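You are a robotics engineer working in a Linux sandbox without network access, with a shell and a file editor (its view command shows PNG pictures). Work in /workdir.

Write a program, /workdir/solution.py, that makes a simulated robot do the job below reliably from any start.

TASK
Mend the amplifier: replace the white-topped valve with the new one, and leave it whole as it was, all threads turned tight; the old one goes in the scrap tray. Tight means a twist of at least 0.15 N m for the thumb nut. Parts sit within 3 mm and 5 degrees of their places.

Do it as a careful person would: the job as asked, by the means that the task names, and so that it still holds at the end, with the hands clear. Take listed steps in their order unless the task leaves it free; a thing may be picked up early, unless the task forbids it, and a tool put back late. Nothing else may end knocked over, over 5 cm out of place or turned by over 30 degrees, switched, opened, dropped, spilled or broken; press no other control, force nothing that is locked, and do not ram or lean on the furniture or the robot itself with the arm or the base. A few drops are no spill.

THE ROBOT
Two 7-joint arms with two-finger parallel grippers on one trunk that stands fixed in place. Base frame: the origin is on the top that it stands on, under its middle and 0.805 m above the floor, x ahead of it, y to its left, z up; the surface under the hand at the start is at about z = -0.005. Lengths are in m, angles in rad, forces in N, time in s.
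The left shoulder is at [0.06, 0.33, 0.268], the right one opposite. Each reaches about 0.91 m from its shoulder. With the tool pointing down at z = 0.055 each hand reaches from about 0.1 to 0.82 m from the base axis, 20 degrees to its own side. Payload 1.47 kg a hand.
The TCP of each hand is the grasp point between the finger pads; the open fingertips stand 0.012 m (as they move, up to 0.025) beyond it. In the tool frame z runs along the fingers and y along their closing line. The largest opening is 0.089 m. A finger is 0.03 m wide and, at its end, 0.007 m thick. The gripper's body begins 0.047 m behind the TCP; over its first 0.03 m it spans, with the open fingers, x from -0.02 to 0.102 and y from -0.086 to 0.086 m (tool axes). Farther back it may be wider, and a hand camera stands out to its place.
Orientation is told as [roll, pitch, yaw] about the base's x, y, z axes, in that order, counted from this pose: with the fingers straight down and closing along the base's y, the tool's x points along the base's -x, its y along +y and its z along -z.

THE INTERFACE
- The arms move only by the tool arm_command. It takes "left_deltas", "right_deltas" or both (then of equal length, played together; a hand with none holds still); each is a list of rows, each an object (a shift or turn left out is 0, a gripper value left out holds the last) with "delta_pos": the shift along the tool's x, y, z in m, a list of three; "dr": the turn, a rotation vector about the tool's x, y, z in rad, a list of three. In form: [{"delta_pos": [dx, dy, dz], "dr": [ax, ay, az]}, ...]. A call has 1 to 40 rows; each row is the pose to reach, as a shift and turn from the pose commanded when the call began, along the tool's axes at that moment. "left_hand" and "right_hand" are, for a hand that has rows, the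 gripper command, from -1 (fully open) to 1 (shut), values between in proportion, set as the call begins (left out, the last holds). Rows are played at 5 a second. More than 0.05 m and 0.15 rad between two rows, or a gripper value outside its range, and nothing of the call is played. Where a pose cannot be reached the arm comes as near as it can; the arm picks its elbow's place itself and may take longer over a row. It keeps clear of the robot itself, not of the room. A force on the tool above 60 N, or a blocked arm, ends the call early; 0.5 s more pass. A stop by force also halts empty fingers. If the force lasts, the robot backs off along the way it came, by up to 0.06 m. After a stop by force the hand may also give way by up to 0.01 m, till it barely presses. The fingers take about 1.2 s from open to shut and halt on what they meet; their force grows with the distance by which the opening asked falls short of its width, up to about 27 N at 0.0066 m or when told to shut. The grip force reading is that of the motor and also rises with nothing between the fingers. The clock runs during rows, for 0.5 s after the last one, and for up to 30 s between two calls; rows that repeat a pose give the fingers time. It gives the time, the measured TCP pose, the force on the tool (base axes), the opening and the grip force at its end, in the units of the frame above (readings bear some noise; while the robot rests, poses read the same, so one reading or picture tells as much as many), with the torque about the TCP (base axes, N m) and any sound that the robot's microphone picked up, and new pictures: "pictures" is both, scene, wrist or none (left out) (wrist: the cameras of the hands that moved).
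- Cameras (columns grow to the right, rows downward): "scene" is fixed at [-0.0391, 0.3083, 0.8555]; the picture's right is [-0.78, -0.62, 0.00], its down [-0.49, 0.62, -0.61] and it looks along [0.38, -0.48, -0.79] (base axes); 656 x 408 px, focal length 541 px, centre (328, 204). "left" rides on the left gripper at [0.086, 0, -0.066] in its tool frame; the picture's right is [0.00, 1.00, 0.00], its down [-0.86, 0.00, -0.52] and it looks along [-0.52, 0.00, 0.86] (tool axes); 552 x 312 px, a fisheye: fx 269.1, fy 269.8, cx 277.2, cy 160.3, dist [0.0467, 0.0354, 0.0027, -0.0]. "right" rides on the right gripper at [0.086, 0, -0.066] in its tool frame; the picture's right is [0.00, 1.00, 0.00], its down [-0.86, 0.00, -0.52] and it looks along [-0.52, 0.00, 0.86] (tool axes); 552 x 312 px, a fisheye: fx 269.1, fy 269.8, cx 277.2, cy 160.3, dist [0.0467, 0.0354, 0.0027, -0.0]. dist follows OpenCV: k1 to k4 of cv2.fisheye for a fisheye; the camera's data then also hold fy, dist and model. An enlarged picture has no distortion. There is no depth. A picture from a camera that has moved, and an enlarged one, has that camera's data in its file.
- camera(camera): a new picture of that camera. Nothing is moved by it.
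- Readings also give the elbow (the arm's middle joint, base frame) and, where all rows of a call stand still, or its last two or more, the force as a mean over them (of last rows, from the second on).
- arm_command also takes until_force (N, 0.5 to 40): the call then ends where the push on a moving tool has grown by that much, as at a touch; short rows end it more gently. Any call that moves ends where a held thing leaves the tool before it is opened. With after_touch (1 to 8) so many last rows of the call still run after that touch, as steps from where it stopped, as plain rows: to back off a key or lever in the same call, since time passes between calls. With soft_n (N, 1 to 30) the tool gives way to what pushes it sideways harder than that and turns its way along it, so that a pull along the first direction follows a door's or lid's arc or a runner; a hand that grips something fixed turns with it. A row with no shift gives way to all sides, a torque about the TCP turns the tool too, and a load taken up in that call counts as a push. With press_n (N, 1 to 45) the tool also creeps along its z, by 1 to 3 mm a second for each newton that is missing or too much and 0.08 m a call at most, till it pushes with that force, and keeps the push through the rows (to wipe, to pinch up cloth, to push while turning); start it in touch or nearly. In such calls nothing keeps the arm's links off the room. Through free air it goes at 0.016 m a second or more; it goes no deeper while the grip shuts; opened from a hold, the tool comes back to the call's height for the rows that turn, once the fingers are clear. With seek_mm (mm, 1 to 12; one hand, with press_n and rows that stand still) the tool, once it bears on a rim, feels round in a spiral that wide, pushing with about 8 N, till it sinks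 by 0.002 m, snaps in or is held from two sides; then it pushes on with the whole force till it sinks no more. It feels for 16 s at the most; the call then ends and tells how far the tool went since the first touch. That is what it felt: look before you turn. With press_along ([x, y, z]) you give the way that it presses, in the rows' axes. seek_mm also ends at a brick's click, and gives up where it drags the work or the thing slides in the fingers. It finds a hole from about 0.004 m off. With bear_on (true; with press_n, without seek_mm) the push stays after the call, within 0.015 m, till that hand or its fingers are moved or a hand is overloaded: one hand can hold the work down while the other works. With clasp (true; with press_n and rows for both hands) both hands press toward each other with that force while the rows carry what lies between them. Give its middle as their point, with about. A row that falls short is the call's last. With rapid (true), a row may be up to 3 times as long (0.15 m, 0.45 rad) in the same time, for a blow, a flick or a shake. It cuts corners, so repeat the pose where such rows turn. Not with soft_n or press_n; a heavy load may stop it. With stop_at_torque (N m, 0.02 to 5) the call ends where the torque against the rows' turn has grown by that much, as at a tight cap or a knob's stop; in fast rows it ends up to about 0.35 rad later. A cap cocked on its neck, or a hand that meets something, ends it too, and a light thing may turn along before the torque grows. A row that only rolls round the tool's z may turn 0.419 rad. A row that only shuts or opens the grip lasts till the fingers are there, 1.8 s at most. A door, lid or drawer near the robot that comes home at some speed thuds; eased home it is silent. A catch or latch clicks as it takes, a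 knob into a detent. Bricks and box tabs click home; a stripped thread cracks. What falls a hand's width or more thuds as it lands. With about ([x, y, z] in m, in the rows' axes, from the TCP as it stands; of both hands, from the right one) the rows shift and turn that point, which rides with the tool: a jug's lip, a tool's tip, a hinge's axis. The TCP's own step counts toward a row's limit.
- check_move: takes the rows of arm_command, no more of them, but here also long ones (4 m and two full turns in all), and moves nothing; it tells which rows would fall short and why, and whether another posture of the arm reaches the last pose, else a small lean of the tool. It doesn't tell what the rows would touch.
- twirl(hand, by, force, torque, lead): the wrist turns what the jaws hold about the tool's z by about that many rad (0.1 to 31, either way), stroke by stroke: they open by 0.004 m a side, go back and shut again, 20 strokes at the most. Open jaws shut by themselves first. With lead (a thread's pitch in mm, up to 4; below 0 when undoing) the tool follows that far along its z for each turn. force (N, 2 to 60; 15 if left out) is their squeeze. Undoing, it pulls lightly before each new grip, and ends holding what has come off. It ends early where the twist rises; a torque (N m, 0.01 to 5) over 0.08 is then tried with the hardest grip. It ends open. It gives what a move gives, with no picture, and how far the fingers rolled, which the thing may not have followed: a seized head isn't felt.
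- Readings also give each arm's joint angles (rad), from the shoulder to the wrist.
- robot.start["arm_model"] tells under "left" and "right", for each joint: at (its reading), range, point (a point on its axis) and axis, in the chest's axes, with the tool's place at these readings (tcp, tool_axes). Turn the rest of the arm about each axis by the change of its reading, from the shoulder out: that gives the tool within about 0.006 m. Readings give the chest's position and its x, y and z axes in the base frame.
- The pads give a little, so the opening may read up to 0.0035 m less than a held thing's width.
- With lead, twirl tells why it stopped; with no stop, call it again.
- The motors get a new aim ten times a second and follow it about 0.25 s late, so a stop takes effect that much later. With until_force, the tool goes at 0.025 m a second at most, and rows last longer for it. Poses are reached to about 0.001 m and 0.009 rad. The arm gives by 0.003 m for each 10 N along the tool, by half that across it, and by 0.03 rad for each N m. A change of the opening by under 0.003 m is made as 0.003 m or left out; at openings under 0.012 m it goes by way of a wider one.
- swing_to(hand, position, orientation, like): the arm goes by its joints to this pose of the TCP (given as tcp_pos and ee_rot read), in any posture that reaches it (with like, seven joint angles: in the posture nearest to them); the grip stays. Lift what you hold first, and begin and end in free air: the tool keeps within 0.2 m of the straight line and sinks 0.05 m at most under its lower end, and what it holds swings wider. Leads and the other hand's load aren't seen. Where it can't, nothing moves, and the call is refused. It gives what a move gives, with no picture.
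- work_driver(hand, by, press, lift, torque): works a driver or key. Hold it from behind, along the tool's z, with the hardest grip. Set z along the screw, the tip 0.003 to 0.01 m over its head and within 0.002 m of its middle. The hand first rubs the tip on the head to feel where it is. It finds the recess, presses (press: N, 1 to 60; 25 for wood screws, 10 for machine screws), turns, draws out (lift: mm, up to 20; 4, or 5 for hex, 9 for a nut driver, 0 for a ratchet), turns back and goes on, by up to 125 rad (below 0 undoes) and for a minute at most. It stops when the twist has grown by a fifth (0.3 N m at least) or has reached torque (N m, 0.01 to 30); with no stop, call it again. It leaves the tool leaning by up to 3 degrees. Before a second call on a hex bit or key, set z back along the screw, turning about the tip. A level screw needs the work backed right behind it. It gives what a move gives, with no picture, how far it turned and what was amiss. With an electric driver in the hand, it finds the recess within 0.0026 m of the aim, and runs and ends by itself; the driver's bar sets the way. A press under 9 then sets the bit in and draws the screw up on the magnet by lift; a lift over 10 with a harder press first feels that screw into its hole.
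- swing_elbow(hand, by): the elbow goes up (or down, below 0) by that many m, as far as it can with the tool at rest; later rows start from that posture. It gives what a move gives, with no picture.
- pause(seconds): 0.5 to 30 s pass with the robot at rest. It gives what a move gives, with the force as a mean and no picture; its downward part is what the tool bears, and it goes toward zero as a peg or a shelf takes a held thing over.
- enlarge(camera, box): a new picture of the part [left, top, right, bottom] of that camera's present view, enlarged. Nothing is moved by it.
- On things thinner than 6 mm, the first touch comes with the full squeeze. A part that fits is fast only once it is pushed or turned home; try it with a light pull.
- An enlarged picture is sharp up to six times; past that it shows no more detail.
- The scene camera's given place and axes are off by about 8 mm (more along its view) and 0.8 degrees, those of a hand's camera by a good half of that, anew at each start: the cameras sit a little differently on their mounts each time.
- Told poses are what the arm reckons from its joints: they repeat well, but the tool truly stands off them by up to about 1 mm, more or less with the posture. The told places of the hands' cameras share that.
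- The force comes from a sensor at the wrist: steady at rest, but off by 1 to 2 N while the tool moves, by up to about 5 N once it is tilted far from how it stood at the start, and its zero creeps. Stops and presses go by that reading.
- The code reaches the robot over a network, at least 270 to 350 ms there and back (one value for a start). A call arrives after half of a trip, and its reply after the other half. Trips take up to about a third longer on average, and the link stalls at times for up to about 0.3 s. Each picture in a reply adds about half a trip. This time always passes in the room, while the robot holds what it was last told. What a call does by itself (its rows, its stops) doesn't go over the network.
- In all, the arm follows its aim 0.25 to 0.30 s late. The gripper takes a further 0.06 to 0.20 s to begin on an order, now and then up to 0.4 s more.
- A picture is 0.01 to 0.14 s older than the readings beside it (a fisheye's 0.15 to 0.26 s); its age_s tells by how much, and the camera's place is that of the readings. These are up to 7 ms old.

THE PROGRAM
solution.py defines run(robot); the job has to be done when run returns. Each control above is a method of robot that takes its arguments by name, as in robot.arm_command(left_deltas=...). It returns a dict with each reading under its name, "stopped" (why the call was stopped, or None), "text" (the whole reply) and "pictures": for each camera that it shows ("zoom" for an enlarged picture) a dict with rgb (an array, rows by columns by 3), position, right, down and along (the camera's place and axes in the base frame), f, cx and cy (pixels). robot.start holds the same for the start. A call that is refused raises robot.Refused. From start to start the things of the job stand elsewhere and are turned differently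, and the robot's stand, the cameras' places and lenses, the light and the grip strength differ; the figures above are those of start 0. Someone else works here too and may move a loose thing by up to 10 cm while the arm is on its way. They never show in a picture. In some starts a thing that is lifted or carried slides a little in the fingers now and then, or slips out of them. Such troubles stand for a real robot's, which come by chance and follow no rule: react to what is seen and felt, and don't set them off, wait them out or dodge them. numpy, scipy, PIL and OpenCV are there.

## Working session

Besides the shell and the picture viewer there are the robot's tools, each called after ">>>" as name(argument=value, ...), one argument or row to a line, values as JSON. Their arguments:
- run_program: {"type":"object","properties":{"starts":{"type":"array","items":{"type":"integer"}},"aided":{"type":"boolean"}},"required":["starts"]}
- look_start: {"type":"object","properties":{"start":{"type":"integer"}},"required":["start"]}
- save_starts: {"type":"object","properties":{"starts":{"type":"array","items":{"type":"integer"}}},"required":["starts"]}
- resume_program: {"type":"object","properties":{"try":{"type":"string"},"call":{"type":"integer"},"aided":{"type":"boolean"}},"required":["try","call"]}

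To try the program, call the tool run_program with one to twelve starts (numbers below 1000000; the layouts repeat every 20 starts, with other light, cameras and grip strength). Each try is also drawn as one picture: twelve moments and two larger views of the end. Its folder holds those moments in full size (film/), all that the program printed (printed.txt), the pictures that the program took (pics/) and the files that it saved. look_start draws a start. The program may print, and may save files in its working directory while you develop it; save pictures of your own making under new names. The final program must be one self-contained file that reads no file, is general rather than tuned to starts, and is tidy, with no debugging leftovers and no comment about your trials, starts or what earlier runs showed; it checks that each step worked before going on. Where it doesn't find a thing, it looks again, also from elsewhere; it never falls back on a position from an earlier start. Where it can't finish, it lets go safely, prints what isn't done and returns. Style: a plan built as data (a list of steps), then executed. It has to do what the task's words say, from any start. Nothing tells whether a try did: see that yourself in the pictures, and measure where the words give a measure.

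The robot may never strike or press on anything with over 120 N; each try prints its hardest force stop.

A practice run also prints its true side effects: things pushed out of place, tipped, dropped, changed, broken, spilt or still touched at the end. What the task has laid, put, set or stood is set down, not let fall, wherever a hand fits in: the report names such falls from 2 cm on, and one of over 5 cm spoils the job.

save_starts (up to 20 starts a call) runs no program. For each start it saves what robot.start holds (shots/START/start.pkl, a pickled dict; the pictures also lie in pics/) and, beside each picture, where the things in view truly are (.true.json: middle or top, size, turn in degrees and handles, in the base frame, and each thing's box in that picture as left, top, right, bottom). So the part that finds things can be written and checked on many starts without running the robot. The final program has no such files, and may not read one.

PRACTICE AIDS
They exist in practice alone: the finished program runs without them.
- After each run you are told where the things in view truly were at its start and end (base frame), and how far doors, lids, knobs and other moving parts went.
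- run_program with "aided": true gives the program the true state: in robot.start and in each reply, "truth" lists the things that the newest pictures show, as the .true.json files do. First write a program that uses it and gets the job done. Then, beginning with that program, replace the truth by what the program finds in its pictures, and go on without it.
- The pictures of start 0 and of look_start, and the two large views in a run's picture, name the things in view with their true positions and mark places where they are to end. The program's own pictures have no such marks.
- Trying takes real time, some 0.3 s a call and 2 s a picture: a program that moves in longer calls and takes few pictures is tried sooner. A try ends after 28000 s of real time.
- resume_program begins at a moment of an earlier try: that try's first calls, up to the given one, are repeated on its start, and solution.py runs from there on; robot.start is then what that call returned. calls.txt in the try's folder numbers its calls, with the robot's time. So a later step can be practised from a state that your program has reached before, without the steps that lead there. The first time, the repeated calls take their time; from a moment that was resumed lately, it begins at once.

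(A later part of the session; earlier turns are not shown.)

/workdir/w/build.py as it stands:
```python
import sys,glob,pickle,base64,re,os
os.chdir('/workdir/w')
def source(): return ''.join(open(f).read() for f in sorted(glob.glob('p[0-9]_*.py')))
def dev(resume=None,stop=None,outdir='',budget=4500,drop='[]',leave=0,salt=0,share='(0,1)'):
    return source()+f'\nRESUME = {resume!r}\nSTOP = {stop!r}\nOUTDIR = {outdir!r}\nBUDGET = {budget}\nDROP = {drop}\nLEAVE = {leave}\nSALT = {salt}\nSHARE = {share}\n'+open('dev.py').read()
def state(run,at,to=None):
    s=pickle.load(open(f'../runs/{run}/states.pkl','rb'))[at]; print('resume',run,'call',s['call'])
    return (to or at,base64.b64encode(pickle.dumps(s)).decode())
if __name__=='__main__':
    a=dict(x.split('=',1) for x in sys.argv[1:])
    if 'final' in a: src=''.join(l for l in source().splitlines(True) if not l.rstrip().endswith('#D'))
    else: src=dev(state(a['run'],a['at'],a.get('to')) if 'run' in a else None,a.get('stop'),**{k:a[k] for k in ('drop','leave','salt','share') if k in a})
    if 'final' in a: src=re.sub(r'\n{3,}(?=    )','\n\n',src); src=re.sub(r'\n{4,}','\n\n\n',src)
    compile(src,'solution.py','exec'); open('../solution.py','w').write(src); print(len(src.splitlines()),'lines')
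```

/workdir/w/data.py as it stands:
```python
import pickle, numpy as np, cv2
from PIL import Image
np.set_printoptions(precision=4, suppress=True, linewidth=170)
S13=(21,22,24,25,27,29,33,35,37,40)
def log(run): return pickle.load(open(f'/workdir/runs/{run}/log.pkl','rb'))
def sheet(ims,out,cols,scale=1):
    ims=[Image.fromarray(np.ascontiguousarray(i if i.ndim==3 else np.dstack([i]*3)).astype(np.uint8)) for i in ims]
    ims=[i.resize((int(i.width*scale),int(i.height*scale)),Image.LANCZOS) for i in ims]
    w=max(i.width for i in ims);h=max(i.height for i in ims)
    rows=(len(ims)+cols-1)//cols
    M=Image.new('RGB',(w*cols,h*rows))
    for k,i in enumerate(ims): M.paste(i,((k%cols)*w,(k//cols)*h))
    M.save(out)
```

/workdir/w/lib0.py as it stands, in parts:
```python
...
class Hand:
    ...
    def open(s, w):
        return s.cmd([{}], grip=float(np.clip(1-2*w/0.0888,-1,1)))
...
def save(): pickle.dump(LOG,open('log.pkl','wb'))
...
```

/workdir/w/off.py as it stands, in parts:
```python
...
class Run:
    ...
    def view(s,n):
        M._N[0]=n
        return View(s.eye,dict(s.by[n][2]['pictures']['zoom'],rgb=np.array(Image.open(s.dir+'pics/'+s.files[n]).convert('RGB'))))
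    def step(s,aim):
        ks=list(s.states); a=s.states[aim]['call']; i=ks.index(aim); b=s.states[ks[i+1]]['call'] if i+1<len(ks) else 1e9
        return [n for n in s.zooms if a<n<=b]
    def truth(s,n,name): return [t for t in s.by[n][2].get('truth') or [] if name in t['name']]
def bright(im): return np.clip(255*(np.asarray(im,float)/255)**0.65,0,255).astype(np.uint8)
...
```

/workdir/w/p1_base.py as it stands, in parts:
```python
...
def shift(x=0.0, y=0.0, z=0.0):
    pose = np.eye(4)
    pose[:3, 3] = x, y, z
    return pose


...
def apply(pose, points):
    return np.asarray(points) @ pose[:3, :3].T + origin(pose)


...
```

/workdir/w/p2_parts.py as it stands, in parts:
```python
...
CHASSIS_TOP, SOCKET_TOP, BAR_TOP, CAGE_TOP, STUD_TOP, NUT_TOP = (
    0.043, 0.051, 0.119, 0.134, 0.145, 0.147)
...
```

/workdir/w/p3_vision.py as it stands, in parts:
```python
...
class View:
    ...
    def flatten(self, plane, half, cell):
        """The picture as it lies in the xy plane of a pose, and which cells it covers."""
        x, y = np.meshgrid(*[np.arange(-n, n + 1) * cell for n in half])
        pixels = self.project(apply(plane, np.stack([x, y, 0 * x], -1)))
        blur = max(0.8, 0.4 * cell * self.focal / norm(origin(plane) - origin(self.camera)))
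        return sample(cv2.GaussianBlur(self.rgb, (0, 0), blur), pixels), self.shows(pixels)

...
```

View /workdir/start0/pics/000_scene.png

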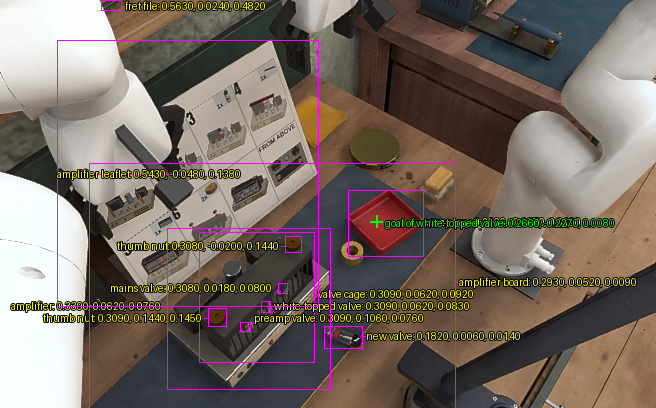

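```bash
cd /workdir && awk -F'[][ ]' '$2>=385 && $2<=414' runs/020_start150/notes.txt | cut -c1-190 | head -50; python3 - <<'E' 2>&1 | head -40
import sys; sys.path.insert(0,'/workdir/w')
from off import *
for s in (131,139,150,162,163,164,166):
    r=Run(f'020_start{s}')
    z=r.step('put the bar on')
    for n in ([z[-1]]+([413,483,553,616] if s==150 else [])):
        for t in r.truth(n,'keeper'): print(s,n,apply(inv(r.amp),t['centre']).round(4),{k:v for k,v in t.items() if k not in('name','centre','box')})
E
```

```text
[385 851.1] check every row is in reach
[385 851.1] chose 0.0121 [ 0.3326  0.5066  0.0292 -0.4958  0.     -0.    ]
[386 857.6]    . l [0.3501 0.4913 0.1418] e [-0.7 -0.1 -0.4] [ 0. -2.  2.] w 0.0562 F [ 0.1  0.9 -0.1] T [-0.13  0.03  0.01] q [-0.5 -0.3 -0.1  2.7 -0.   0.8 -0.5]  
[387 861.3]    . l [0.3508 0.4915 0.0741] e [-0.   0.1 -0.1] [ 0. -2.  2.] w 0.0562 F [0.1 1.  0.1] T [-0.15  0.02  0.  ] q [-0.4 -0.2 -0.1  2.7 -0.   0.6 -0.5] {'until_force': 6} 
[389 862.6] see (0.011, 0.09) 1.0 [-0.42 -1.24  0.32] [ 0. -0.  0.] [0.3521 0.491  0.0115]
[390 865.5]    . l [0.3517 0.4909 0.064 ] e [-0.4 -0.1 -0.5] [ 0. -2.  2.] w 0.0562 F [ 0.   1.3 -0.5] T [-0.2   0.02  0.  ] q [-0.4 -0.1 -0.1  2.7 -0.   0.5 -0.5]  
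[391 867.1]    . l [0.3517 0.491  0.064 ] e [-0.4  0.  -0.5] [ 0. -2.  2.] w 0.036 F [-0.1  1.1 -0.1] T [-0.17 -0.01  0.  ] q [-0.4 -0.1 -0.1  2.7 -0.   0.5 -0.5]  
[392 869.7]    . l [0.3521 0.491  0.0329] e [ 0.   0.  -0.6] [ 0. -2.  2.] w 0.036 F [0.3 1.2 0.1] T [-0.18  0.06  0.01] q [-0.4 -0.  -0.1  2.7  0.   0.4 -0.5] {'until_force': 5} 
[393 871.4]    . l [0.3522 0.4911 0.0295] e [0.1 0.1 0. ] [ 0. -2.  2.] w 0.036 F [ 0.   1.2 -0.2] T [-0.18  0.01  0.  ] q [-0.4 -0.  -0.1  2.7  0.   0.4 -0.5] {'until_force': 3} 
[394 872.8]    . l [0.3523 0.4912 0.0297] e [0.2 0.2 0.2] [ 0. -2.  2.] w 0.036 F [ 0.2  1.2 -0.1] T [-0.17  0.04  0.  ] q [-0.4 -0.  -0.1  2.7  0.   0.4 -0.5]  
[395 874.1]    . l [0.3523 0.4912 0.0297] e [0.4 0.4 0.2] [ 0. -3.  3.] w 0.036 F [0.1 1.3 0. ] T [-0.18  0.04  0.  ] q [-0.4 -0.  -0.1  2.7  0.   0.4 -0.5]  
[396 875.7]    . l [0.3523 0.4911 0.0297] e [0.4 0.3 0.2] [ 0. -3.  3.] w 0.022 F [0.2 1.1 0.2] T [-0.17 -0.04 -0.01] q [-0.4 -0.  -0.1  2.7  0.   0.4 -0.5]  
[397 877.6]    . l [0.3521 0.4908 0.0541] e [ 0.2 -0.  -0.4] [ 0. -3.  3.] w 0.022 F [-0.3  1.1 -0.8] T [-0.16 -0.03 -0.01] q [-0.4 -0.1 -0.1  2.7 -0.   0.5 -0.5] {'until_force': 12} 
[398 881.7]    . l [0.3412 0.1653 0.1994] e [-0.2 -0.   0.5] [-1. -9.  7.] w 0.022 F [ 0.   1.2 -0.5] T [-0.17  0.01 -0.01] q [ 0.1 -0.5  0.4  2.6  0.2  1.1 -0.4]  
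[399 884.6]    . l [0.3411 0.1652 0.1986] e [-0.3 -0.1 -0.3] [-2. -5.  4.] w 0.022 F [ 0.1  1.4 -0.3] T [-0.2   0.02  0.  ] q [ 0.2 -0.5  0.3  2.6  0.2  1.  -1.2]  
[400 884.6] see (0.011, 0.09) 0.815 [-0.13  0.32 -0.54] [ 6. -0. -1.] [0.3411 0.1655 0.1801]
[402 884.6] held bar [ 0.08 -0.04 -0.49] [ 2.  1. -2.]
[403 890.1]    . l [0.341  0.1655 0.1997] e [-0.3  0.1  0.3] [ 0. -4.  1.] w 0.022 F [ 0.   1.2 -0.4] T [-0.19  0.02  0.  ] q [ 0.2 -0.5  0.3  2.6  0.2  1.  -1.2]  
[404 892.0]    . l [0.3415 0.1655 0.1786] e [0.2 0.1 0.2] [ 0. -4.  1.] w 0.022 F [ 0.4  1.  -0.6] T [-0.16  0.06 -0.02] q [ 0.2 -0.5  0.3  2.6  0.2  1.  -1.1] {'until_force': 4} 
[405 893.4]    . l [0.3411 0.1656 0.1774] e [-0.2  0.2  0. ] [ 0. -4.  1.] w 0.022 F [ 0.   0.9 -0.4] T [-0.14  0.01 -0.01] q [ 0.2 -0.5  0.3  2.6  0.2  1.  -1.1]  
[406 896.4]    . l [0.3412 0.1657 0.167 ] e [-0.1  0.3 -0.4] [ 0. -2.  1.] w 0.022 F [ 0.2  1.  -0.5] T [-0.14  0.04  0.  ] q [ 0.2 -0.4  0.3  2.6  0.2  0.9 -1.1] {'until_force': 3} 
[406 896.4] offer [0. 0. 0.] sunk 7.387
[407 900.0]    . l [0.3419 0.1652 0.1443] e [ 0.6 -0.2 18.9] [ 0. -4.  1.] w 0.022 F [-0.2  1.1  0.1] T [-0.16  0.04 -0.03] q [ 0.2 -0.4  0.3  2.7  0.2  0.8 -1.1] {'until_force': 3} ["stoppe
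[408 901.5]    . l [0.3419 0.1652 0.1442] e [ 0.   0.  -0.1] [-0. -0. -0.] w 0.0364 F [ 0.3  1.  -0.2] T [-0.14  0.04 -0.01] q [ 0.2 -0.4  0.3  2.7  0.2  0.8 -1.1]  
[409 903.1]    . l [0.3414 0.1657 0.1843] e [-0.5  0.5 -0. ] [ 0.  0. -0.] w 0.0364 F [-0.2  1.4  0. ] T [-0.2  -0.01 -0.02] q [ 0.2 -0.5  0.3  2.6  0.1  1.  -1.1]  
[410 905.6]    . l [0.3406 0.166  0.2029] e [-0.8  0.7  0. ] [-2. -3.  4.] w 0.0886 F [ 0.1  1.2 -0.2] T [-0.17  0.03 -0.01] q [ 0.2 -0.5  0.3  2.6  0.1  1.1 -1.1]  
[411 905.6] see (0.005, 0.005) 0.8585 [-0.12  0.51 -0.  ] [-0.  0. -0.] [0.34   0.2478 0.1479]
[412 905.6] see (0.005, 0.005) 1.0 [-0.06  0.15  0.  ] [-0.  0.  0.] [0.3426 0.0835 0.1479]
[412 905.6] amp [0.3413 0.1656 0.1479] 0.0158 0.0029 span 0.1644
[413 905.6] see (0.011, 0.09) 0.7896 [ 0.28 -0.13  4.34] [-0.  0. -0.] [0.3416 0.1653 0.1262]
[413 905.6] SETBACK put the bar on the bar is not home
131 420 [ 0.0009 -0.0004  0.1152] {'size': [0.18, 0.022, 0.008], 'yaw': -86.0, 'tilt': 180, 'foot_top_z': [0.113, 0.121]}
139 368 [ 0.0007 -0.0016  0.1149] {'size': [0.18, 0.022, 0.008], 'yaw': -86.0, 'tilt': 180, 'foot_top_z': [0.11, 0.118]}
150 688 [-0.     -0.0014  0.1151] {'size': [0.18, 0.022, 0.008], 'yaw': -89.0, 'tilt': 0, 'foot_top_z': [0.114, 0.122]}
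150 413 [ 0.001  -0.0005  0.1181] {'size': [0.18, 0.022, 0.008], 'yaw': -89.0, 'tilt': 11, 'foot_top_z': [0.115, 0.127]}
150 483 [ 0.001  -0.0005  0.1181] {'size': [0.18, 0.022, 0.008], 'yaw': -89.0, 'tilt': 11, 'foot_top_z': [0.115, 0.127]}
150 553 [ 0.001  -0.0005  0.1181] {'size': [0.18, 0.022, 0.008], 'yaw': -89.0, 'tilt': 11, 'foot_top_z': [0.115, 0.127]}
150 616 [ 0.001  -0.0005  0.1181] {'size': [0.18, 0.022, 0.008], 'yaw': -89.0, 'tilt': 11, 'foot_top_z': [0.115, 0.127]}
162 384 [-0.0002  0.0001  0.1156] {'size': [0.18, 0.022, 0.008], 'yaw': -91.0, 'tilt': 0, 'foot_top_z': [0.115, 0.123]}
163 443 [0.0004 0.0007 0.115 ] {'size': [0.18, 0.022, 0.008], 'yaw': -93.0, 'tilt': 0, 'foot_top_z': [0.113, 0.121]}
164 389 [-0.0003 -0.002   0.1143] {'size': [0.18, 0.022, 0.008], 'yaw': -96.0, 'tilt': 180, 'foot_top_z': [0.113, 0.121]}
166 421 [ 0.     -0.0002  0.1154] {'size': [0.18, 0.022, 0.008], 'yaw': -87.0, 'tilt': 180, 'foot_top_z': [0.115, 0.123]}
```

```bash
cd /workdir && python3 - <<'E' 2>&1 | head -40
import sys; sys.path.insert(0,'/workdir/w')
from off import *
r=Run('020_start150')
z=r.step('take the bar off')
print(z[:8])
ims=[bright(r.view(n).rgb) for n in (z[5],389,413,688)]
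r2=Run('020_start139')
ims+=[bright(r2.view(368).rgb)]
r2=Run('020_start131')
ims+=[bright(r2.view(420).rgb)]
sheet(ims,'/tmp/a.png',2,1.0)
for n in (413,688):
  for t in r.by[n][2]['truth']:
    if 'valve' in t['name']: print(n,t['name'],apply(inv(r.amp),t['centre']).round(4),t.get('tilt'),t.get('foot_top_z'))
E
awk -F'[][ ]' '$2>=672 && $2<=689' runs/020_start150/notes.txt | cut -c1-160 | head -50
```

```text
[169, 170, 171, 173, 174, 176, 177, 178]
413 valve cage [-0.0092  0.5698  0.0371] 0 [-0.006, 0.085]
413 preamp valve [0.0007 0.0436 0.0721] 0 [0.047, 0.103]
413 mains valve [ 0.0002 -0.0445  0.0771] 0 [0.047, 0.112]
413 new valve [-0.002  -0.0014  0.0801] 6 [0.047, 0.119]
413 white-topped valve [-0.045  -0.2867  0.0151] 90 [0.005, 0.031]
688 valve cage [-0.0092  0.5698  0.0371] 0 [-0.006, 0.085]
688 preamp valve [0.0007 0.0436 0.0721] 0 [0.047, 0.103]
688 mains valve [ 0.0002 -0.0445  0.0771] 0 [0.047, 0.112]
688 new valve [-0.001  -0.0014  0.0801] 3 [0.047, 0.118]
688 white-topped valve [-0.045  -0.2867  0.0151] 90 [0.005, 0.031]
[672 1357.6] see (0.011, 0.09) 0.8465 [-0.35  0.22 -0.39] [-0. -0. -3.] [0.3407 0.1648 0.1806]
[674 1357.6] held bar [ 0.03 -0.16 -0.29] [-3.  1. -4.]
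[675 1362.4]    . l [0.341  0.1646 0.1987] e [-0.2 -0.9 -0.5] [-1.  1. -8.] w 0.022 F [ 0.1  1.9 -0.9] T [-0.28  0.05  0.01] q [ 0.4 -0.5  0.1  2.6  0.1  1.  -1
[676 1364.3]    . l [0.3409 0.1653 0.1781] e [-0.3 -0.2 -0.1] [-1.  3. -8.] w 0.022 F [ 0.2  1.8 -1. ] T [-0.27  0.05  0.01] q [ 0.4 -0.4  0.1  2.6  0.1  1.  -1
[677 1365.7]    . l [0.3409 0.1655 0.1768] e [-0.3  0.  -0.4] [-1.  3. -8.] w 0.022 F [ 0.1  1.5 -1. ] T [-0.21  0.02 -0.01] q [ 0.4 -0.4  0.1  2.6  0.1  1.  -1
[678 1367.0]    . l [0.3409 0.1655 0.1767] e [-0.5  0.1 -0.5] [-2.  5. -4.] w 0.022 F [ 0.2  1.7 -0.8] T [-0.26  0.04 -0.01] q [ 0.4 -0.4  0.1  2.6  0.1  1.  -1
[679 1368.4]    . l [0.3409 0.1654 0.1767] e [-0.7 -0.  -0.5] [-2.  5. -3.] w 0.022 F [ 0.2  1.5 -1.1] T [-0.23  0.05 -0.01] q [ 0.4 -0.4  0.1  2.6  0.1  1.  -1
[680 1369.7]    . l [0.3409 0.1655 0.1767] e [-0.9  0.  -0.5] [-3.  5. -2.] w 0.022 F [ 0.5  1.8 -0.9] T [-0.28  0.09 -0.01] q [ 0.4 -0.4  0.1  2.6  0.1  1.  -1
[681 1372.6]    . l [0.3412 0.1651 0.1668] e [-0.6 -0.4 -0.4] [-1.  7. -2.] w 0.022 F [ 0.1  1.8 -1.1] T [-0.27  0.04  0.  ] q [ 0.4 -0.4  0.1  2.6  0.1  0.9 -1
[681 1372.6] offer [0. 0. 0.] sunk 7.3955
[682 1376.3]    . l [0.3416 0.165  0.1442] e [-0.2 -0.5 19. ] [-3.  7. -2.] w 0.022 F [-0.2  2.   0. ] T [-0.28  0.03  0.  ] q [ 0.4 -0.4  0.1  2.7  0.1  0.8 -1
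[683 1377.9]    . l [0.3416 0.165  0.1442] e [0. 0. 0.] [0. 0. 0.] w 0.0364 F [-0.2  1.7 -0.8] T [-0.23  0.    0.  ] q [ 0.4 -0.4  0.1  2.7  0.1  0.8 -1.1]  
[684 1379.4]    . l [0.341  0.1647 0.1843] e [-0.6 -0.3  0.1] [-0. -0.  0.] w 0.0364 F [-0.1  1.7 -0.5] T [-0.26  0.    0.01] q [ 0.4 -0.4  0.1  2.6  0.1  1.  -
[685 1382.0]    . l [0.3408 0.1658 0.2034] e [-0.5  0.4  0.5] [ 0. -2. -3.] w 0.0889 F [ 0.   1.8 -0.8] T [-0.26  0.01 -0.02] q [ 0.4 -0.5  0.1  2.6  0.1  1.1 -
[686 1382.0] see (0.005, 0.005) 0.8679 [ 0.01  0.22 -0.  ] [-0.  0.  0.] [0.34   0.2476 0.1479]
[687 1382.0] see (0.005, 0.005) 1.0 [-0.15  0.12  0.  ] [-0.  0. -0.] [0.3424 0.0835 0.1479]
[687 1382.0] amp [0.3412 0.1655 0.1479] 0.0146 0.0029 span 0.1641
[688 1382.0] see (0.011, 0.09) 0.899 [-0.6  -0.45  0.34] [-0. -0.  1.] [0.3406 0.165  0.1222]
[688 1382.0] ===== put the cage on
[689 1385.5]    . l [0.3408 0.1658 0.2033] e [-0.4  0.3  0.4] [ 2. -2. -2.] w 0.0889 F [-0.2  1.7 -1. ] T [-0.25 -0.01 -0.02] q [ 0.4 -0.5  0.1  2.6  0.1  1.1 -
```

View /tmp/a.png

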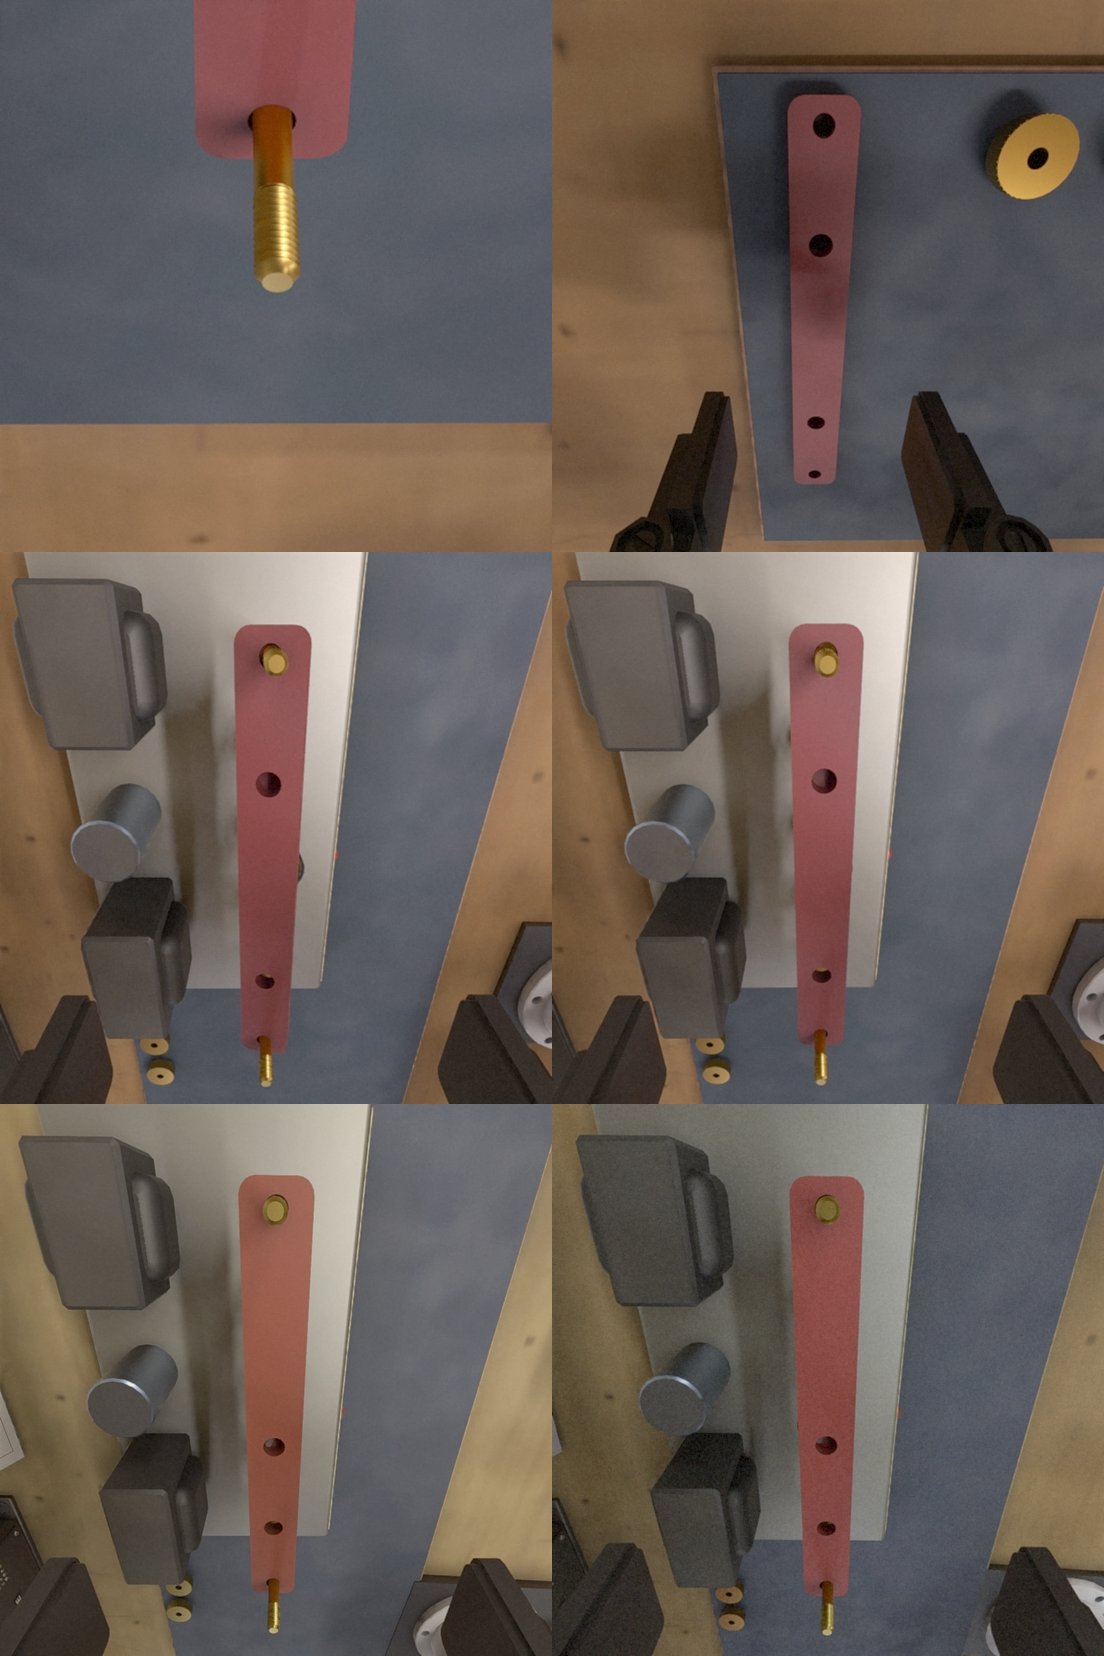

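```bash
cd /workdir && python3 - <<'E' 2>&1 | head -70
import sys,glob; sys.path.insert(0,'/workdir/w')
from off import *
r=Run('020_start150')
print({k[:14]:v['call'] for k,v in r.states.items()})
last=None
for n,k,x in r.log:
    for t in x.get('truth') or []:
        if t['name']=='new valve' and x['n']>r.states['plug the new valve in']['call']:
            c=(tuple(t['centre']),t['tilt'])
            if c!=last: print(x['n'],apply(inv(r.amp),t['centre']).round(4),t['tilt'],t['yaw'],t['size'])
            last=c
for d in sorted(glob.glob('/workdir/runs/01[6-9]_*')+glob.glob('/workdir/runs/020_*')):
    try: r=Run(d.split('/')[-1])
    except Exception as e: continue
    if 'take the hands clear' not in r.states: continue
    out=[]
    for name in ('keeper','cage','new valve'):
        ts=[t for n,k,x in r.log for t in x.get('truth') or [] if name in t['name']]
        out.append(f"{name} {ts[0]['yaw']}/{ts[0]['tilt']} -> {ts[-1]['yaw']}/{ts[-1]['tilt']}")
    a=r.states['put the bar on']['call']
    ts=[t for n,k,x in r.log if x['n']>a for t in x.get('truth') or [] if 'new valve' in t['name']]
    print(r.name,list(r.states.values())[-1]['job']['socket_y'],' | '.join(out),'after plug',ts[0]['tilt'],apply(inv(r.amp),ts[0]['centre']).round(4))
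E
```

```text
{'move the right': 0, 'find the ampli': 3, 'undo the left ': 29, 'undo the right': 84, 'take the cage ': 140, 'take the bar o': 167, 'find the white': 272, 'put the old va': 276, 'lay the new va': 317, 'plug the new v': 353, 'put the bar on': 381, 'put the cage o': 688, 'set the right ': 725, 'tighten the ri': 758, 'set the left n': 809, 'tighten the le': 839, 'see that the o': 888, 'take the hands': 896}
354 [0.0206 0.2662 0.0101] 90 2.0 [0.021, 0.021, 0.07]
366 [0.0196 0.2663 0.0101] 90 2.0 [0.021, 0.021, 0.07]
367 [0.0196 0.2663 0.0341] 90 2.0 [0.021, 0.021, 0.07]
368 [-0.      0.0006  0.1441] 1 -151.0 [0.021, 0.021, 0.07]
369 [-0.      0.0006  0.1021] 1 -151.0 [0.021, 0.021, 0.07]
372 [-0.001   0.0006  0.0911] 1 -151.0 [0.021, 0.021, 0.07]
373 [-0.     -0.0004  0.0911] 0 -151.0 [0.021, 0.021, 0.07]
374 [-0.     -0.0004  0.0871] 1 -151.0 [0.021, 0.021, 0.07]
375 [-0.003  -0.0004  0.0831] 6 -149.0 [0.021, 0.021, 0.07]
376 [-0.003  -0.0014  0.0801] 6 -149.0 [0.021, 0.021, 0.07]
408 [-0.002  -0.0014  0.0801] 6 -150.0 [0.021, 0.021, 0.07]
439 [-0.002  -0.0014  0.0801] 4 -150.0 [0.021, 0.021, 0.07]
579 [-0.001  -0.0014  0.0801] 4 -150.0 [0.021, 0.021, 0.07]
683 [-0.001  -0.0014  0.0801] 3 -150.0 [0.021, 0.021, 0.07]
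864 [-0.001  -0.0014  0.0801] 2 -150.0 [0.021, 0.021, 0.07]
016_start123 0.0 keeper -93.0/0 -> -93.0/0 | cage -93.0/0 -> -93.0/0 | new valve -8.0/90 -> -154.0/1 after plug 1 [-0.0008 -0.0001  0.0787]
016_start127 0.0 keeper -85.0/0 -> -85.0/0 | cage -85.0/0 -> -85.0/0 | new valve 50.0/90 -> -5.0/90 after plug 90 [0.0456 0.0019 0.0529]
017_start126 0.0 keeper -87.0/0 -> -87.0/0 | cage -87.0/0 -> -87.0/0 | new valve 72.0/90 -> -146.0/1 after plug 2 [-0.0006  0.0002  0.0794]
017_start127 0.0 keeper -85.0/0 -> -85.0/0 | cage -85.0/0 -> -85.0/0 | new valve 50.0/90 -> -175.0/1 after plug 1 [ 0.0001 -0.0006  0.0788]
017_start132 0.0 keeper -96.0/0 -> -96.0/0 | cage -96.0/0 -> -96.0/0 | new valve -47.0/90 -> -157.0/0 after plug 0 [ 0.0003 -0.0004  0.0791]
018_start134 0.0 keeper -86.0/0 -> -86.0/0 | cage -86.0/0 -> -86.0/0 | new valve 37.0/90 -> -146.0/0 after plug 1 [ 0.     -0.0021  0.0806]
018_start151 0.0 keeper -86.0/0 -> -85.0/0 | cage -86.0/0 -> -86.0/0 | new valve 10.0/90 -> -147.0/0 after plug 0 [-0.0001 -0.0001  0.0792]
019_start120 0.0 keeper -90.0/0 -> -90.0/0 | cage -90.0/0 -> -90.0/0 | new valve -73.0/90 -> -180.0/1 after plug 1 [0.0004 0.0004 0.0794]
019_start121 0.0 keeper -96.0/0 -> -96.0/0 | cage -96.0/0 -> -96.0/0 | new valve 52.0/90 -> 173.0/1 after plug 1 [0.0005 0.0008 0.0796]
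019_start148 0.0 keeper -83.0/0 -> -83.0/0 | cage -83.0/0 -> -83.0/0 | new valve 47.0/90 -> -146.0/1 after plug 1 [ 0.0007 -0.0007  0.0795]
019_start150 0.0 keeper -89.0/0 -> -89.0/0 | cage -89.0/0 -> -89.0/0 | new valve 84.0/90 -> -149.0/2 after plug 3 [-0.0011 -0.0008  0.08  ]
019_start155 0.0 keeper -92.0/0 -> -92.0/0 | cage -92.0/0 -> -92.0/0 | new valve 9.0/90 -> -153.0/0 after plug 1 [-0.0003  0.0009  0.0793]
020_start131 0.0 keeper -86.0/0 -> -86.0/180 | cage -86.0/0 -> -85.0/0 | new valve 10.0/90 -> -145.0/2 after plug 3 [0.0019 0.0005 0.0792]
020_start139 0.0 keeper -86.0/0 -> -86.0/180 | cage -86.0/0 -> -85.0/0 | new valve -25.0/90 -> -148.0/1 after plug 2 [ 0.0008 -0.0006  0.0799]
020_start150 0.0 keeper -89.0/0 -> -89.0/0 | cage -89.0/0 -> -89.0/0 | new valve 84.0/90 -> -150.0/2 after plug 6 [-0.003  -0.0014  0.0801]
020_start162 0.0 keeper -92.0/0 -> -91.0/0 | cage -92.0/0 -> -91.0/0 | new valve 82.0/90 -> -150.0/1 after plug 2 [-0.0012 -0.001   0.0796]
020_start163 0.0 keeper -93.0/0 -> -93.0/0 | cage -93.0/0 -> -93.0/0 | new valve -8.0/90 -> -154.0/0 after plug 0 [ 0.0004 -0.0003  0.079 ]
020_start164 0.0 keeper -96.0/0 -> -96.0/180 | cage -96.0/0 -> -97.0/0 | new valve 55.0/90 -> 174.0/0 after plug 0 [-0.0004 -0.001   0.0783]
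020_start166 0.0 keeper -87.0/0 -> -87.0/180 | cage -87.0/0 -> -87.0/0 | new valve 72.0/90 -> -150.0/0 after plug 1 [0.0001 0.0008 0.0794]
```

```bash
cd /workdir && ls runs/020_start150 | grep -v ov_ ; cat runs/020_start150/printed.txt | head -20; ls shots/0 shots/0/pics; python3 -c "
import json
for t in json.load(open('shots/0/pics/000_scene.true.json')) if 0 else []: print(t)
import glob
f=glob.glob('shots/0/pics/*scene*.true.json')[0]
d=json.load(open(f)); 
for t in (d if isinstance(d,list) else d.get('things',d)):
    print(str(t)[:260])
" | head -30
```

```text
calls.txt
film
film.png
log.pkl
notes.txt
pics
printed.txt
solution.py
states.pkl
Setback while trying to take the bar off: test drop
Setback while trying to put the bar on: the bar is not home
Setback while trying to put the bar on: the bar is not home
Setback while trying to put the bar on: the bar is not home
Setback while trying to put the bar on: the bar is not home
The amplifier is mended and the old valve is in the scrap tray.
calls 897 clock 1856.3 wall 1985 cpu 69
shots/0:
pics
start.pkl

shots/0/pics:
000_left.json
000_left.png
000_left.true.json
000_right.json
000_right.png
000_right.true.json
000_scene.json
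000_scene.png
000_scene.true.json
{'name': 'valve cage', 'centre': [0.309, 0.062, 0.092], 'size': [0.194, 0.054, 0.091], 'yaw': -90.0, 'tilt': 0, 'foot_top_z': [0.047, 0.138], 'box': [199, 232, 314, 362]}
{'name': 'preamp valve', 'centre': [0.309, 0.106, 0.076], 'size': [0.021, 0.021, 0.056], 'yaw': -90.0, 'tilt': 0, 'foot_top_z': [0.048, 0.104], 'box': [240, 322, 250, 331]}
{'name': 'mains valve', 'centre': [0.308, 0.018, 0.08], 'size': [0.021, 0.021, 0.065], 'yaw': -90.0, 'tilt': 0, 'foot_top_z': [0.048, 0.113], 'box': [278, 283, 287, 293]}
{'name': 'new valve', 'centre': [0.182, 0.006, 0.014], 'size': [0.021, 0.021, 0.07], 'yaw': -73.0, 'tilt': 90, 'foot_top_z': [0.001, 0.027], 'box': [324, 326, 362, 348]}
{'name': 'thumb nut', 'centre': [0.309, 0.144, 0.145], 'size': [0.023, 0.023, 0.013], 'yaw': 70.0, 'tilt': 0, 'foot_top_z': [0.138, 0.151], 'box': [208, 308, 226, 326]}
{'name': 'thumb nut', 'centre': [0.308, -0.02, 0.144], 'size': [0.023, 0.023, 0.013], 'yaw': -90.0, 'tilt': 0, 'foot_top_z': [0.138, 0.151], 'box': [285, 236, 301, 252]}
{'name': 'white-topped valve', 'centre': [0.309, 0.062, 0.083], 'size': [0.021, 0.021, 0.07], 'yaw': -90.0, 'tilt': 0, 'foot_top_z': [0.048, 0.118], 'box': [261, 301, 270, 312]}
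{'name': 'scrap tray', 'top': [0.266, -0.227, 0.008], 'size': [0.1, 0.09], 'yaw': 77.0}
{'name': 'fret file', 'centre': [0.563, 0.024, 0.482], 'size': [0.2, 0.022, 0.021], 'yaw': -83.0, 'tilt': 3, 'foot_top_z': [0.466, 0.499], 'box': [101, 0, 121, 10]}
{'name': 'guitar slide', 'centre': [0.575, 0.181, 0.505], 'size': [0.025, 0.025, 0.06], 'yaw': -91.0, 'tilt': 0, 'foot_top_z': [0.475, 0.535]}
{'name': 'amplifier', 'centre': [0.339, 0.062, 0.076], 'size': [0.25, 0.14, 0.145], 'yaw': -90.0, 'tilt': 0, 'foot_top_z': [0.004, 0.149], 'box': [167, 228, 330, 389]}
{'name': 'amplifier leaflet', 'centre': [0.543, -0.048, 0.138], 'size': [0.42, 0.145, 0.287], 'yaw': -94.0, 'tilt': 0, 'foot_top_z': [-0.005, 0.282], 'box': [57, 40, 318, 306]}
{'name': 'amplifier board', 'centre': [0.293, 0.052, 0.009], 'size': [0.74, 0.26, 0.029], 'yaw': -90.0, 'tilt': 0, 'foot_top_z': [-0.005, 0.024], 'box': [89, 163, 455, 408]}
{'name': 'scrap tray', 'centre': [0.266, -0.227, 0.016], 'size': [0.11, 0.1, 0.025], 'yaw': 77.0, 'tilt': 0, 'foot_top_z': [0.004, 0.029], 'box': [348, 190, 423, 256]}
{'name': 'bench tuner switch', 'centre': [0.518, 0.335, 0.039], 'handles': [[0.512, 0.336, 0.037]], 'moves': 'turns', 'axis': [0.01, 1.0, 0.0], 'pivot': [0.533, 0.335, 0.047], 'now': -0.0, 'shut_open': [0.0, 50.0]}
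```

```bash
cd /workdir && for s in 150 131 162; do a=$(grep -n "seek " runs/020_start$s/notes.txt | head -1 | cut -d: -f1); sed -n "$((a-3)),$((a+6))p" runs/020_start$s/notes.txt | sed 's/ q \[[^]]*\]//' | cut -c1-330; echo; done; python3 - <<'E' 2>&1 | head -40
import sys; sys.path.insert(0,'/workdir/w')
from off import *
ims=[]
for s in (131,139,150,162,163,164,166):
    r=Run(f'020_start{s}')
    for n in ([n for n in r.step('take the bar off') if r.by[n+1][0]!='enlarge'][1], r.step('put the bar on')[-1]):
        im,c=r.view(n).flatten(r.amp@shift(z=BAR_TOP),(45,250),0.0004); ims.append(bright(im))
Image.fromarray(np.hstack(ims)).save('/tmp/a.png')
E
```

```text
[373 826.2]    . l [0.3242 0.1612 0.1119] e [-0.5  0.3  0.7] [ 4.  4. -5.] w 0.0205 F [0.  0.2 0.5] T [-0.05  0.05 -0.02]  
[374 829.0]    . l [0.3248 0.1612 0.1079] e [0.1 0.3 4.7] [ 4.  4. -5.] w 0.0205 F [0.4 0.5 0.7] T [-0.07  0.01 -0.03] {'until_force': 3} ["stopped in row 10 (left hand): the force on the tool changed by as much as was asked; the commanded pose now lies on the row's line, as far along as the tool got"]
[375 835.4]    . l [0.3203 0.1598 0.1029] e [-4.5 -1.4 -5. ] [  4. -60.  17.] w 0.0205 F [ 0.2 -0.2  1.6] T [-0.07  0.03 -0.02] {'press_n': 12, 'press_along': [0.47415144519197033, 0.0008804431546834551, 0.880442861202371], 'seek_mm': 4} ['the left tool went since the first touch: [-0.0045, -0.0009, -0.0029]', 'stopped in row 8 
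[375 835.4] seek 5.0
[376 837.9]    . l [0.3209 0.1592 0.0995] e [ 0.6 -0.6 -3.4] [10. -6.  7.] w 0.0205 F [-5.2  6.6 22.3] T [0.36 0.05 0.16] {'press_n': 22, 'press_along': [0.525242446569713, 0.01361466111232007, 0.8508437067548065]} ['heard: snap']
[377 837.9] see (0.0105, 0.036) 0.6628 [ 0.03 -0.21 -0.  ] [ 0. -0.  7.] [0.3412 0.1655 0.0837]
[378 839.9]    . l [0.321  0.1597 0.0996] e [ 0.1  0.5 -5.4] [-7.  3. -6.] w 0.0205 F [0.3 1.4 5.8] T [ 0.05 -0.03  0.04]  
[379 841.8]    . l [0.321  0.1597 0.0995] e [ 0.1  0.5 -5.5] [-5.  4. -5.] w 0.0313 F [-0.1  0.2  0.9] T [-0.06  0.06 -0.02]  
[380 845.1]    . l [0.321  0.16   0.1582] e [ 0.1  0.8 -6.8] [-4. 14. -8.] w 0.0313 F [-0.3  0.2  0.9] T [-0.06  0.02 -0.02] {'until_force': 40} 
[381 846.6] ===== put the bar on

[332 709.4]    . l [0.2831 0.0708 0.1093] e [-0.9 -0.  -0.2] [ 4. -0.  3.] w 0.0205 F [ 0.2  0.1 -0.4] T [0.01 0.02 0.02]  
[333 712.8]    . l [0.2834 0.0706 0.1052] e [-0.6 -0.2  3.7] [ 3. -1.  2.] w 0.0205 F [0.4 0.3 0.7] T [-0.02  0.    0.  ] {'until_force': 3} ["stopped in row 13 (left hand): the force on the tool changed by as much as was asked; the commanded pose now lies on the row's line, as far along as the tool got"]
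[334 730.3]    . l [0.286  0.0716 0.1011] e [ 2.6  1.  -4.1] [-3. -6. -3.] w 0.0205 F [ 5.1  1.5 -0.1] T [ 0.15 -0.21  0.02] {'press_n': 12, 'press_along': [0.4741514451919703, -0.010565066051242689, 0.8803799102669819], 'seek_mm': 4} ['the left tool went since the first touch: [0.0024, 0.001, -0.003]']
[334 730.3] seek 4.1
[335 732.8]    . l [0.2854 0.0709 0.0978] e [-0.6 -0.7 -3.3] [ 9. -8.  8.] w 0.0205 F [-2.8  8.5 21.9] T [ 0.55 -0.26  0.15] {'press_n': 22, 'press_along': [0.47854771647582706, -0.006146380644175928, 0.8780400361377314]} ['heard: snap']
[336 732.8] see (0.0105, 0.036) 0.6248 [ 0.83  1.24 -0.  ] [ -0.   0. -24.] [0.2994 0.0757 0.084 ]
[337 734.6]    . l [0.2854 0.0713 0.0979] e [ 0.   0.4 -5.4] [-9.  1. -3.] w 0.0205 F [2.2 2.9 6.7] T [ 0.17 -0.27  0.04]  
[338 736.5]    . l [0.2853 0.0713 0.0978] e [-0.1  0.4 -5.5] [-9.  1. -5.] w 0.0313 F [0.1 0.3 0.5] T [-0.04  0.05  0.  ]  
[339 739.7]    . l [0.2854 0.0715 0.1548] e [ 0.   0.6 -8.5] [-7. 13. -3.] w 0.0313 F [ 0.3  0.  -0.1] T [0.02 0.04 0.03] {'until_force': 40} 
[340 741.1] ===== put the bar on

[333 717.4]    . l [0.2845 0.1192 0.1107] e [ 0.6  0.1 -0.5] [1. 1. 2.] w 0.0204 F [-0.9 -0.8  0. ] T [ 0.12 -0.11  0.05]  
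[334 720.9]    . l [0.2845 0.119  0.1063] e [ 0.6 -0.1  3.1] [1. 1. 2.] w 0.0204 F [-0.5 -1.   0. ] T [ 0.14 -0.17  0.05] {'until_force': 3} ["stopped in row 13 (left hand): the force on the tool changed by as much as was asked; the commanded pose now lies on the row's line, as far along as the tool got"]
[335 735.5]    . l [0.2835 0.1176 0.1025] e [-1.  -1.4 -3.8] [ 22. -31.  20.] w 0.0204 F [-1.2 -0.8  0.8] T [ 0.12 -0.06  0.05] {'press_n': 12, 'press_along': [0.4759113823183197, 0.006156402390384896, 0.879471690783435], 'seek_mm': 4} ['the left tool went since the first touch: [-0.0011, -0.0011, -0.0028]', 'stopped in row 8 (l
[335 735.5] seek 3.8
[336 738.0]    . l [0.2834 0.1167 0.0997] e [-0.1 -0.9 -2.8] [ 8. -6.  4.] w 0.0204 F [-6.2  5.5 20.6] T [ 0.53 -0.13  0.23] {'press_n': 22, 'press_along': [0.506395895364911, -0.007760605183528738, 0.8622661828952563]} ['heard: snap']
[337 738.0] see (0.0105, 0.036) 0.6509 [ 1.21  0.01 -0.  ] [  0.  -0. -24.] [0.3007 0.1212 0.0844]
[338 739.9]    . l [0.2836 0.1171 0.0998] e [ 0.2  0.4 -5.4] [-6.  4. -3.] w 0.0204 F [-2.3  0.9  5.8] T [ 0.24 -0.12  0.11]  
[339 741.8]    . l [0.2836 0.1171 0.0997] e [ 0.2  0.4 -5.5] [-6.  4. -3.] w 0.0312 F [-0.8 -1.2  0. ] T [ 0.16 -0.11  0.08]  
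[340 745.1]    . l [0.2836 0.1178 0.1579] e [ 0.2  1.1 -7.3] [-7.  3. -4.] w 0.0312 F [-1.2 -0.7 -0.1] T [ 0.07 -0.15  0.03] {'until_force': 40} 
[341 746.4] ===== put the bar on
```

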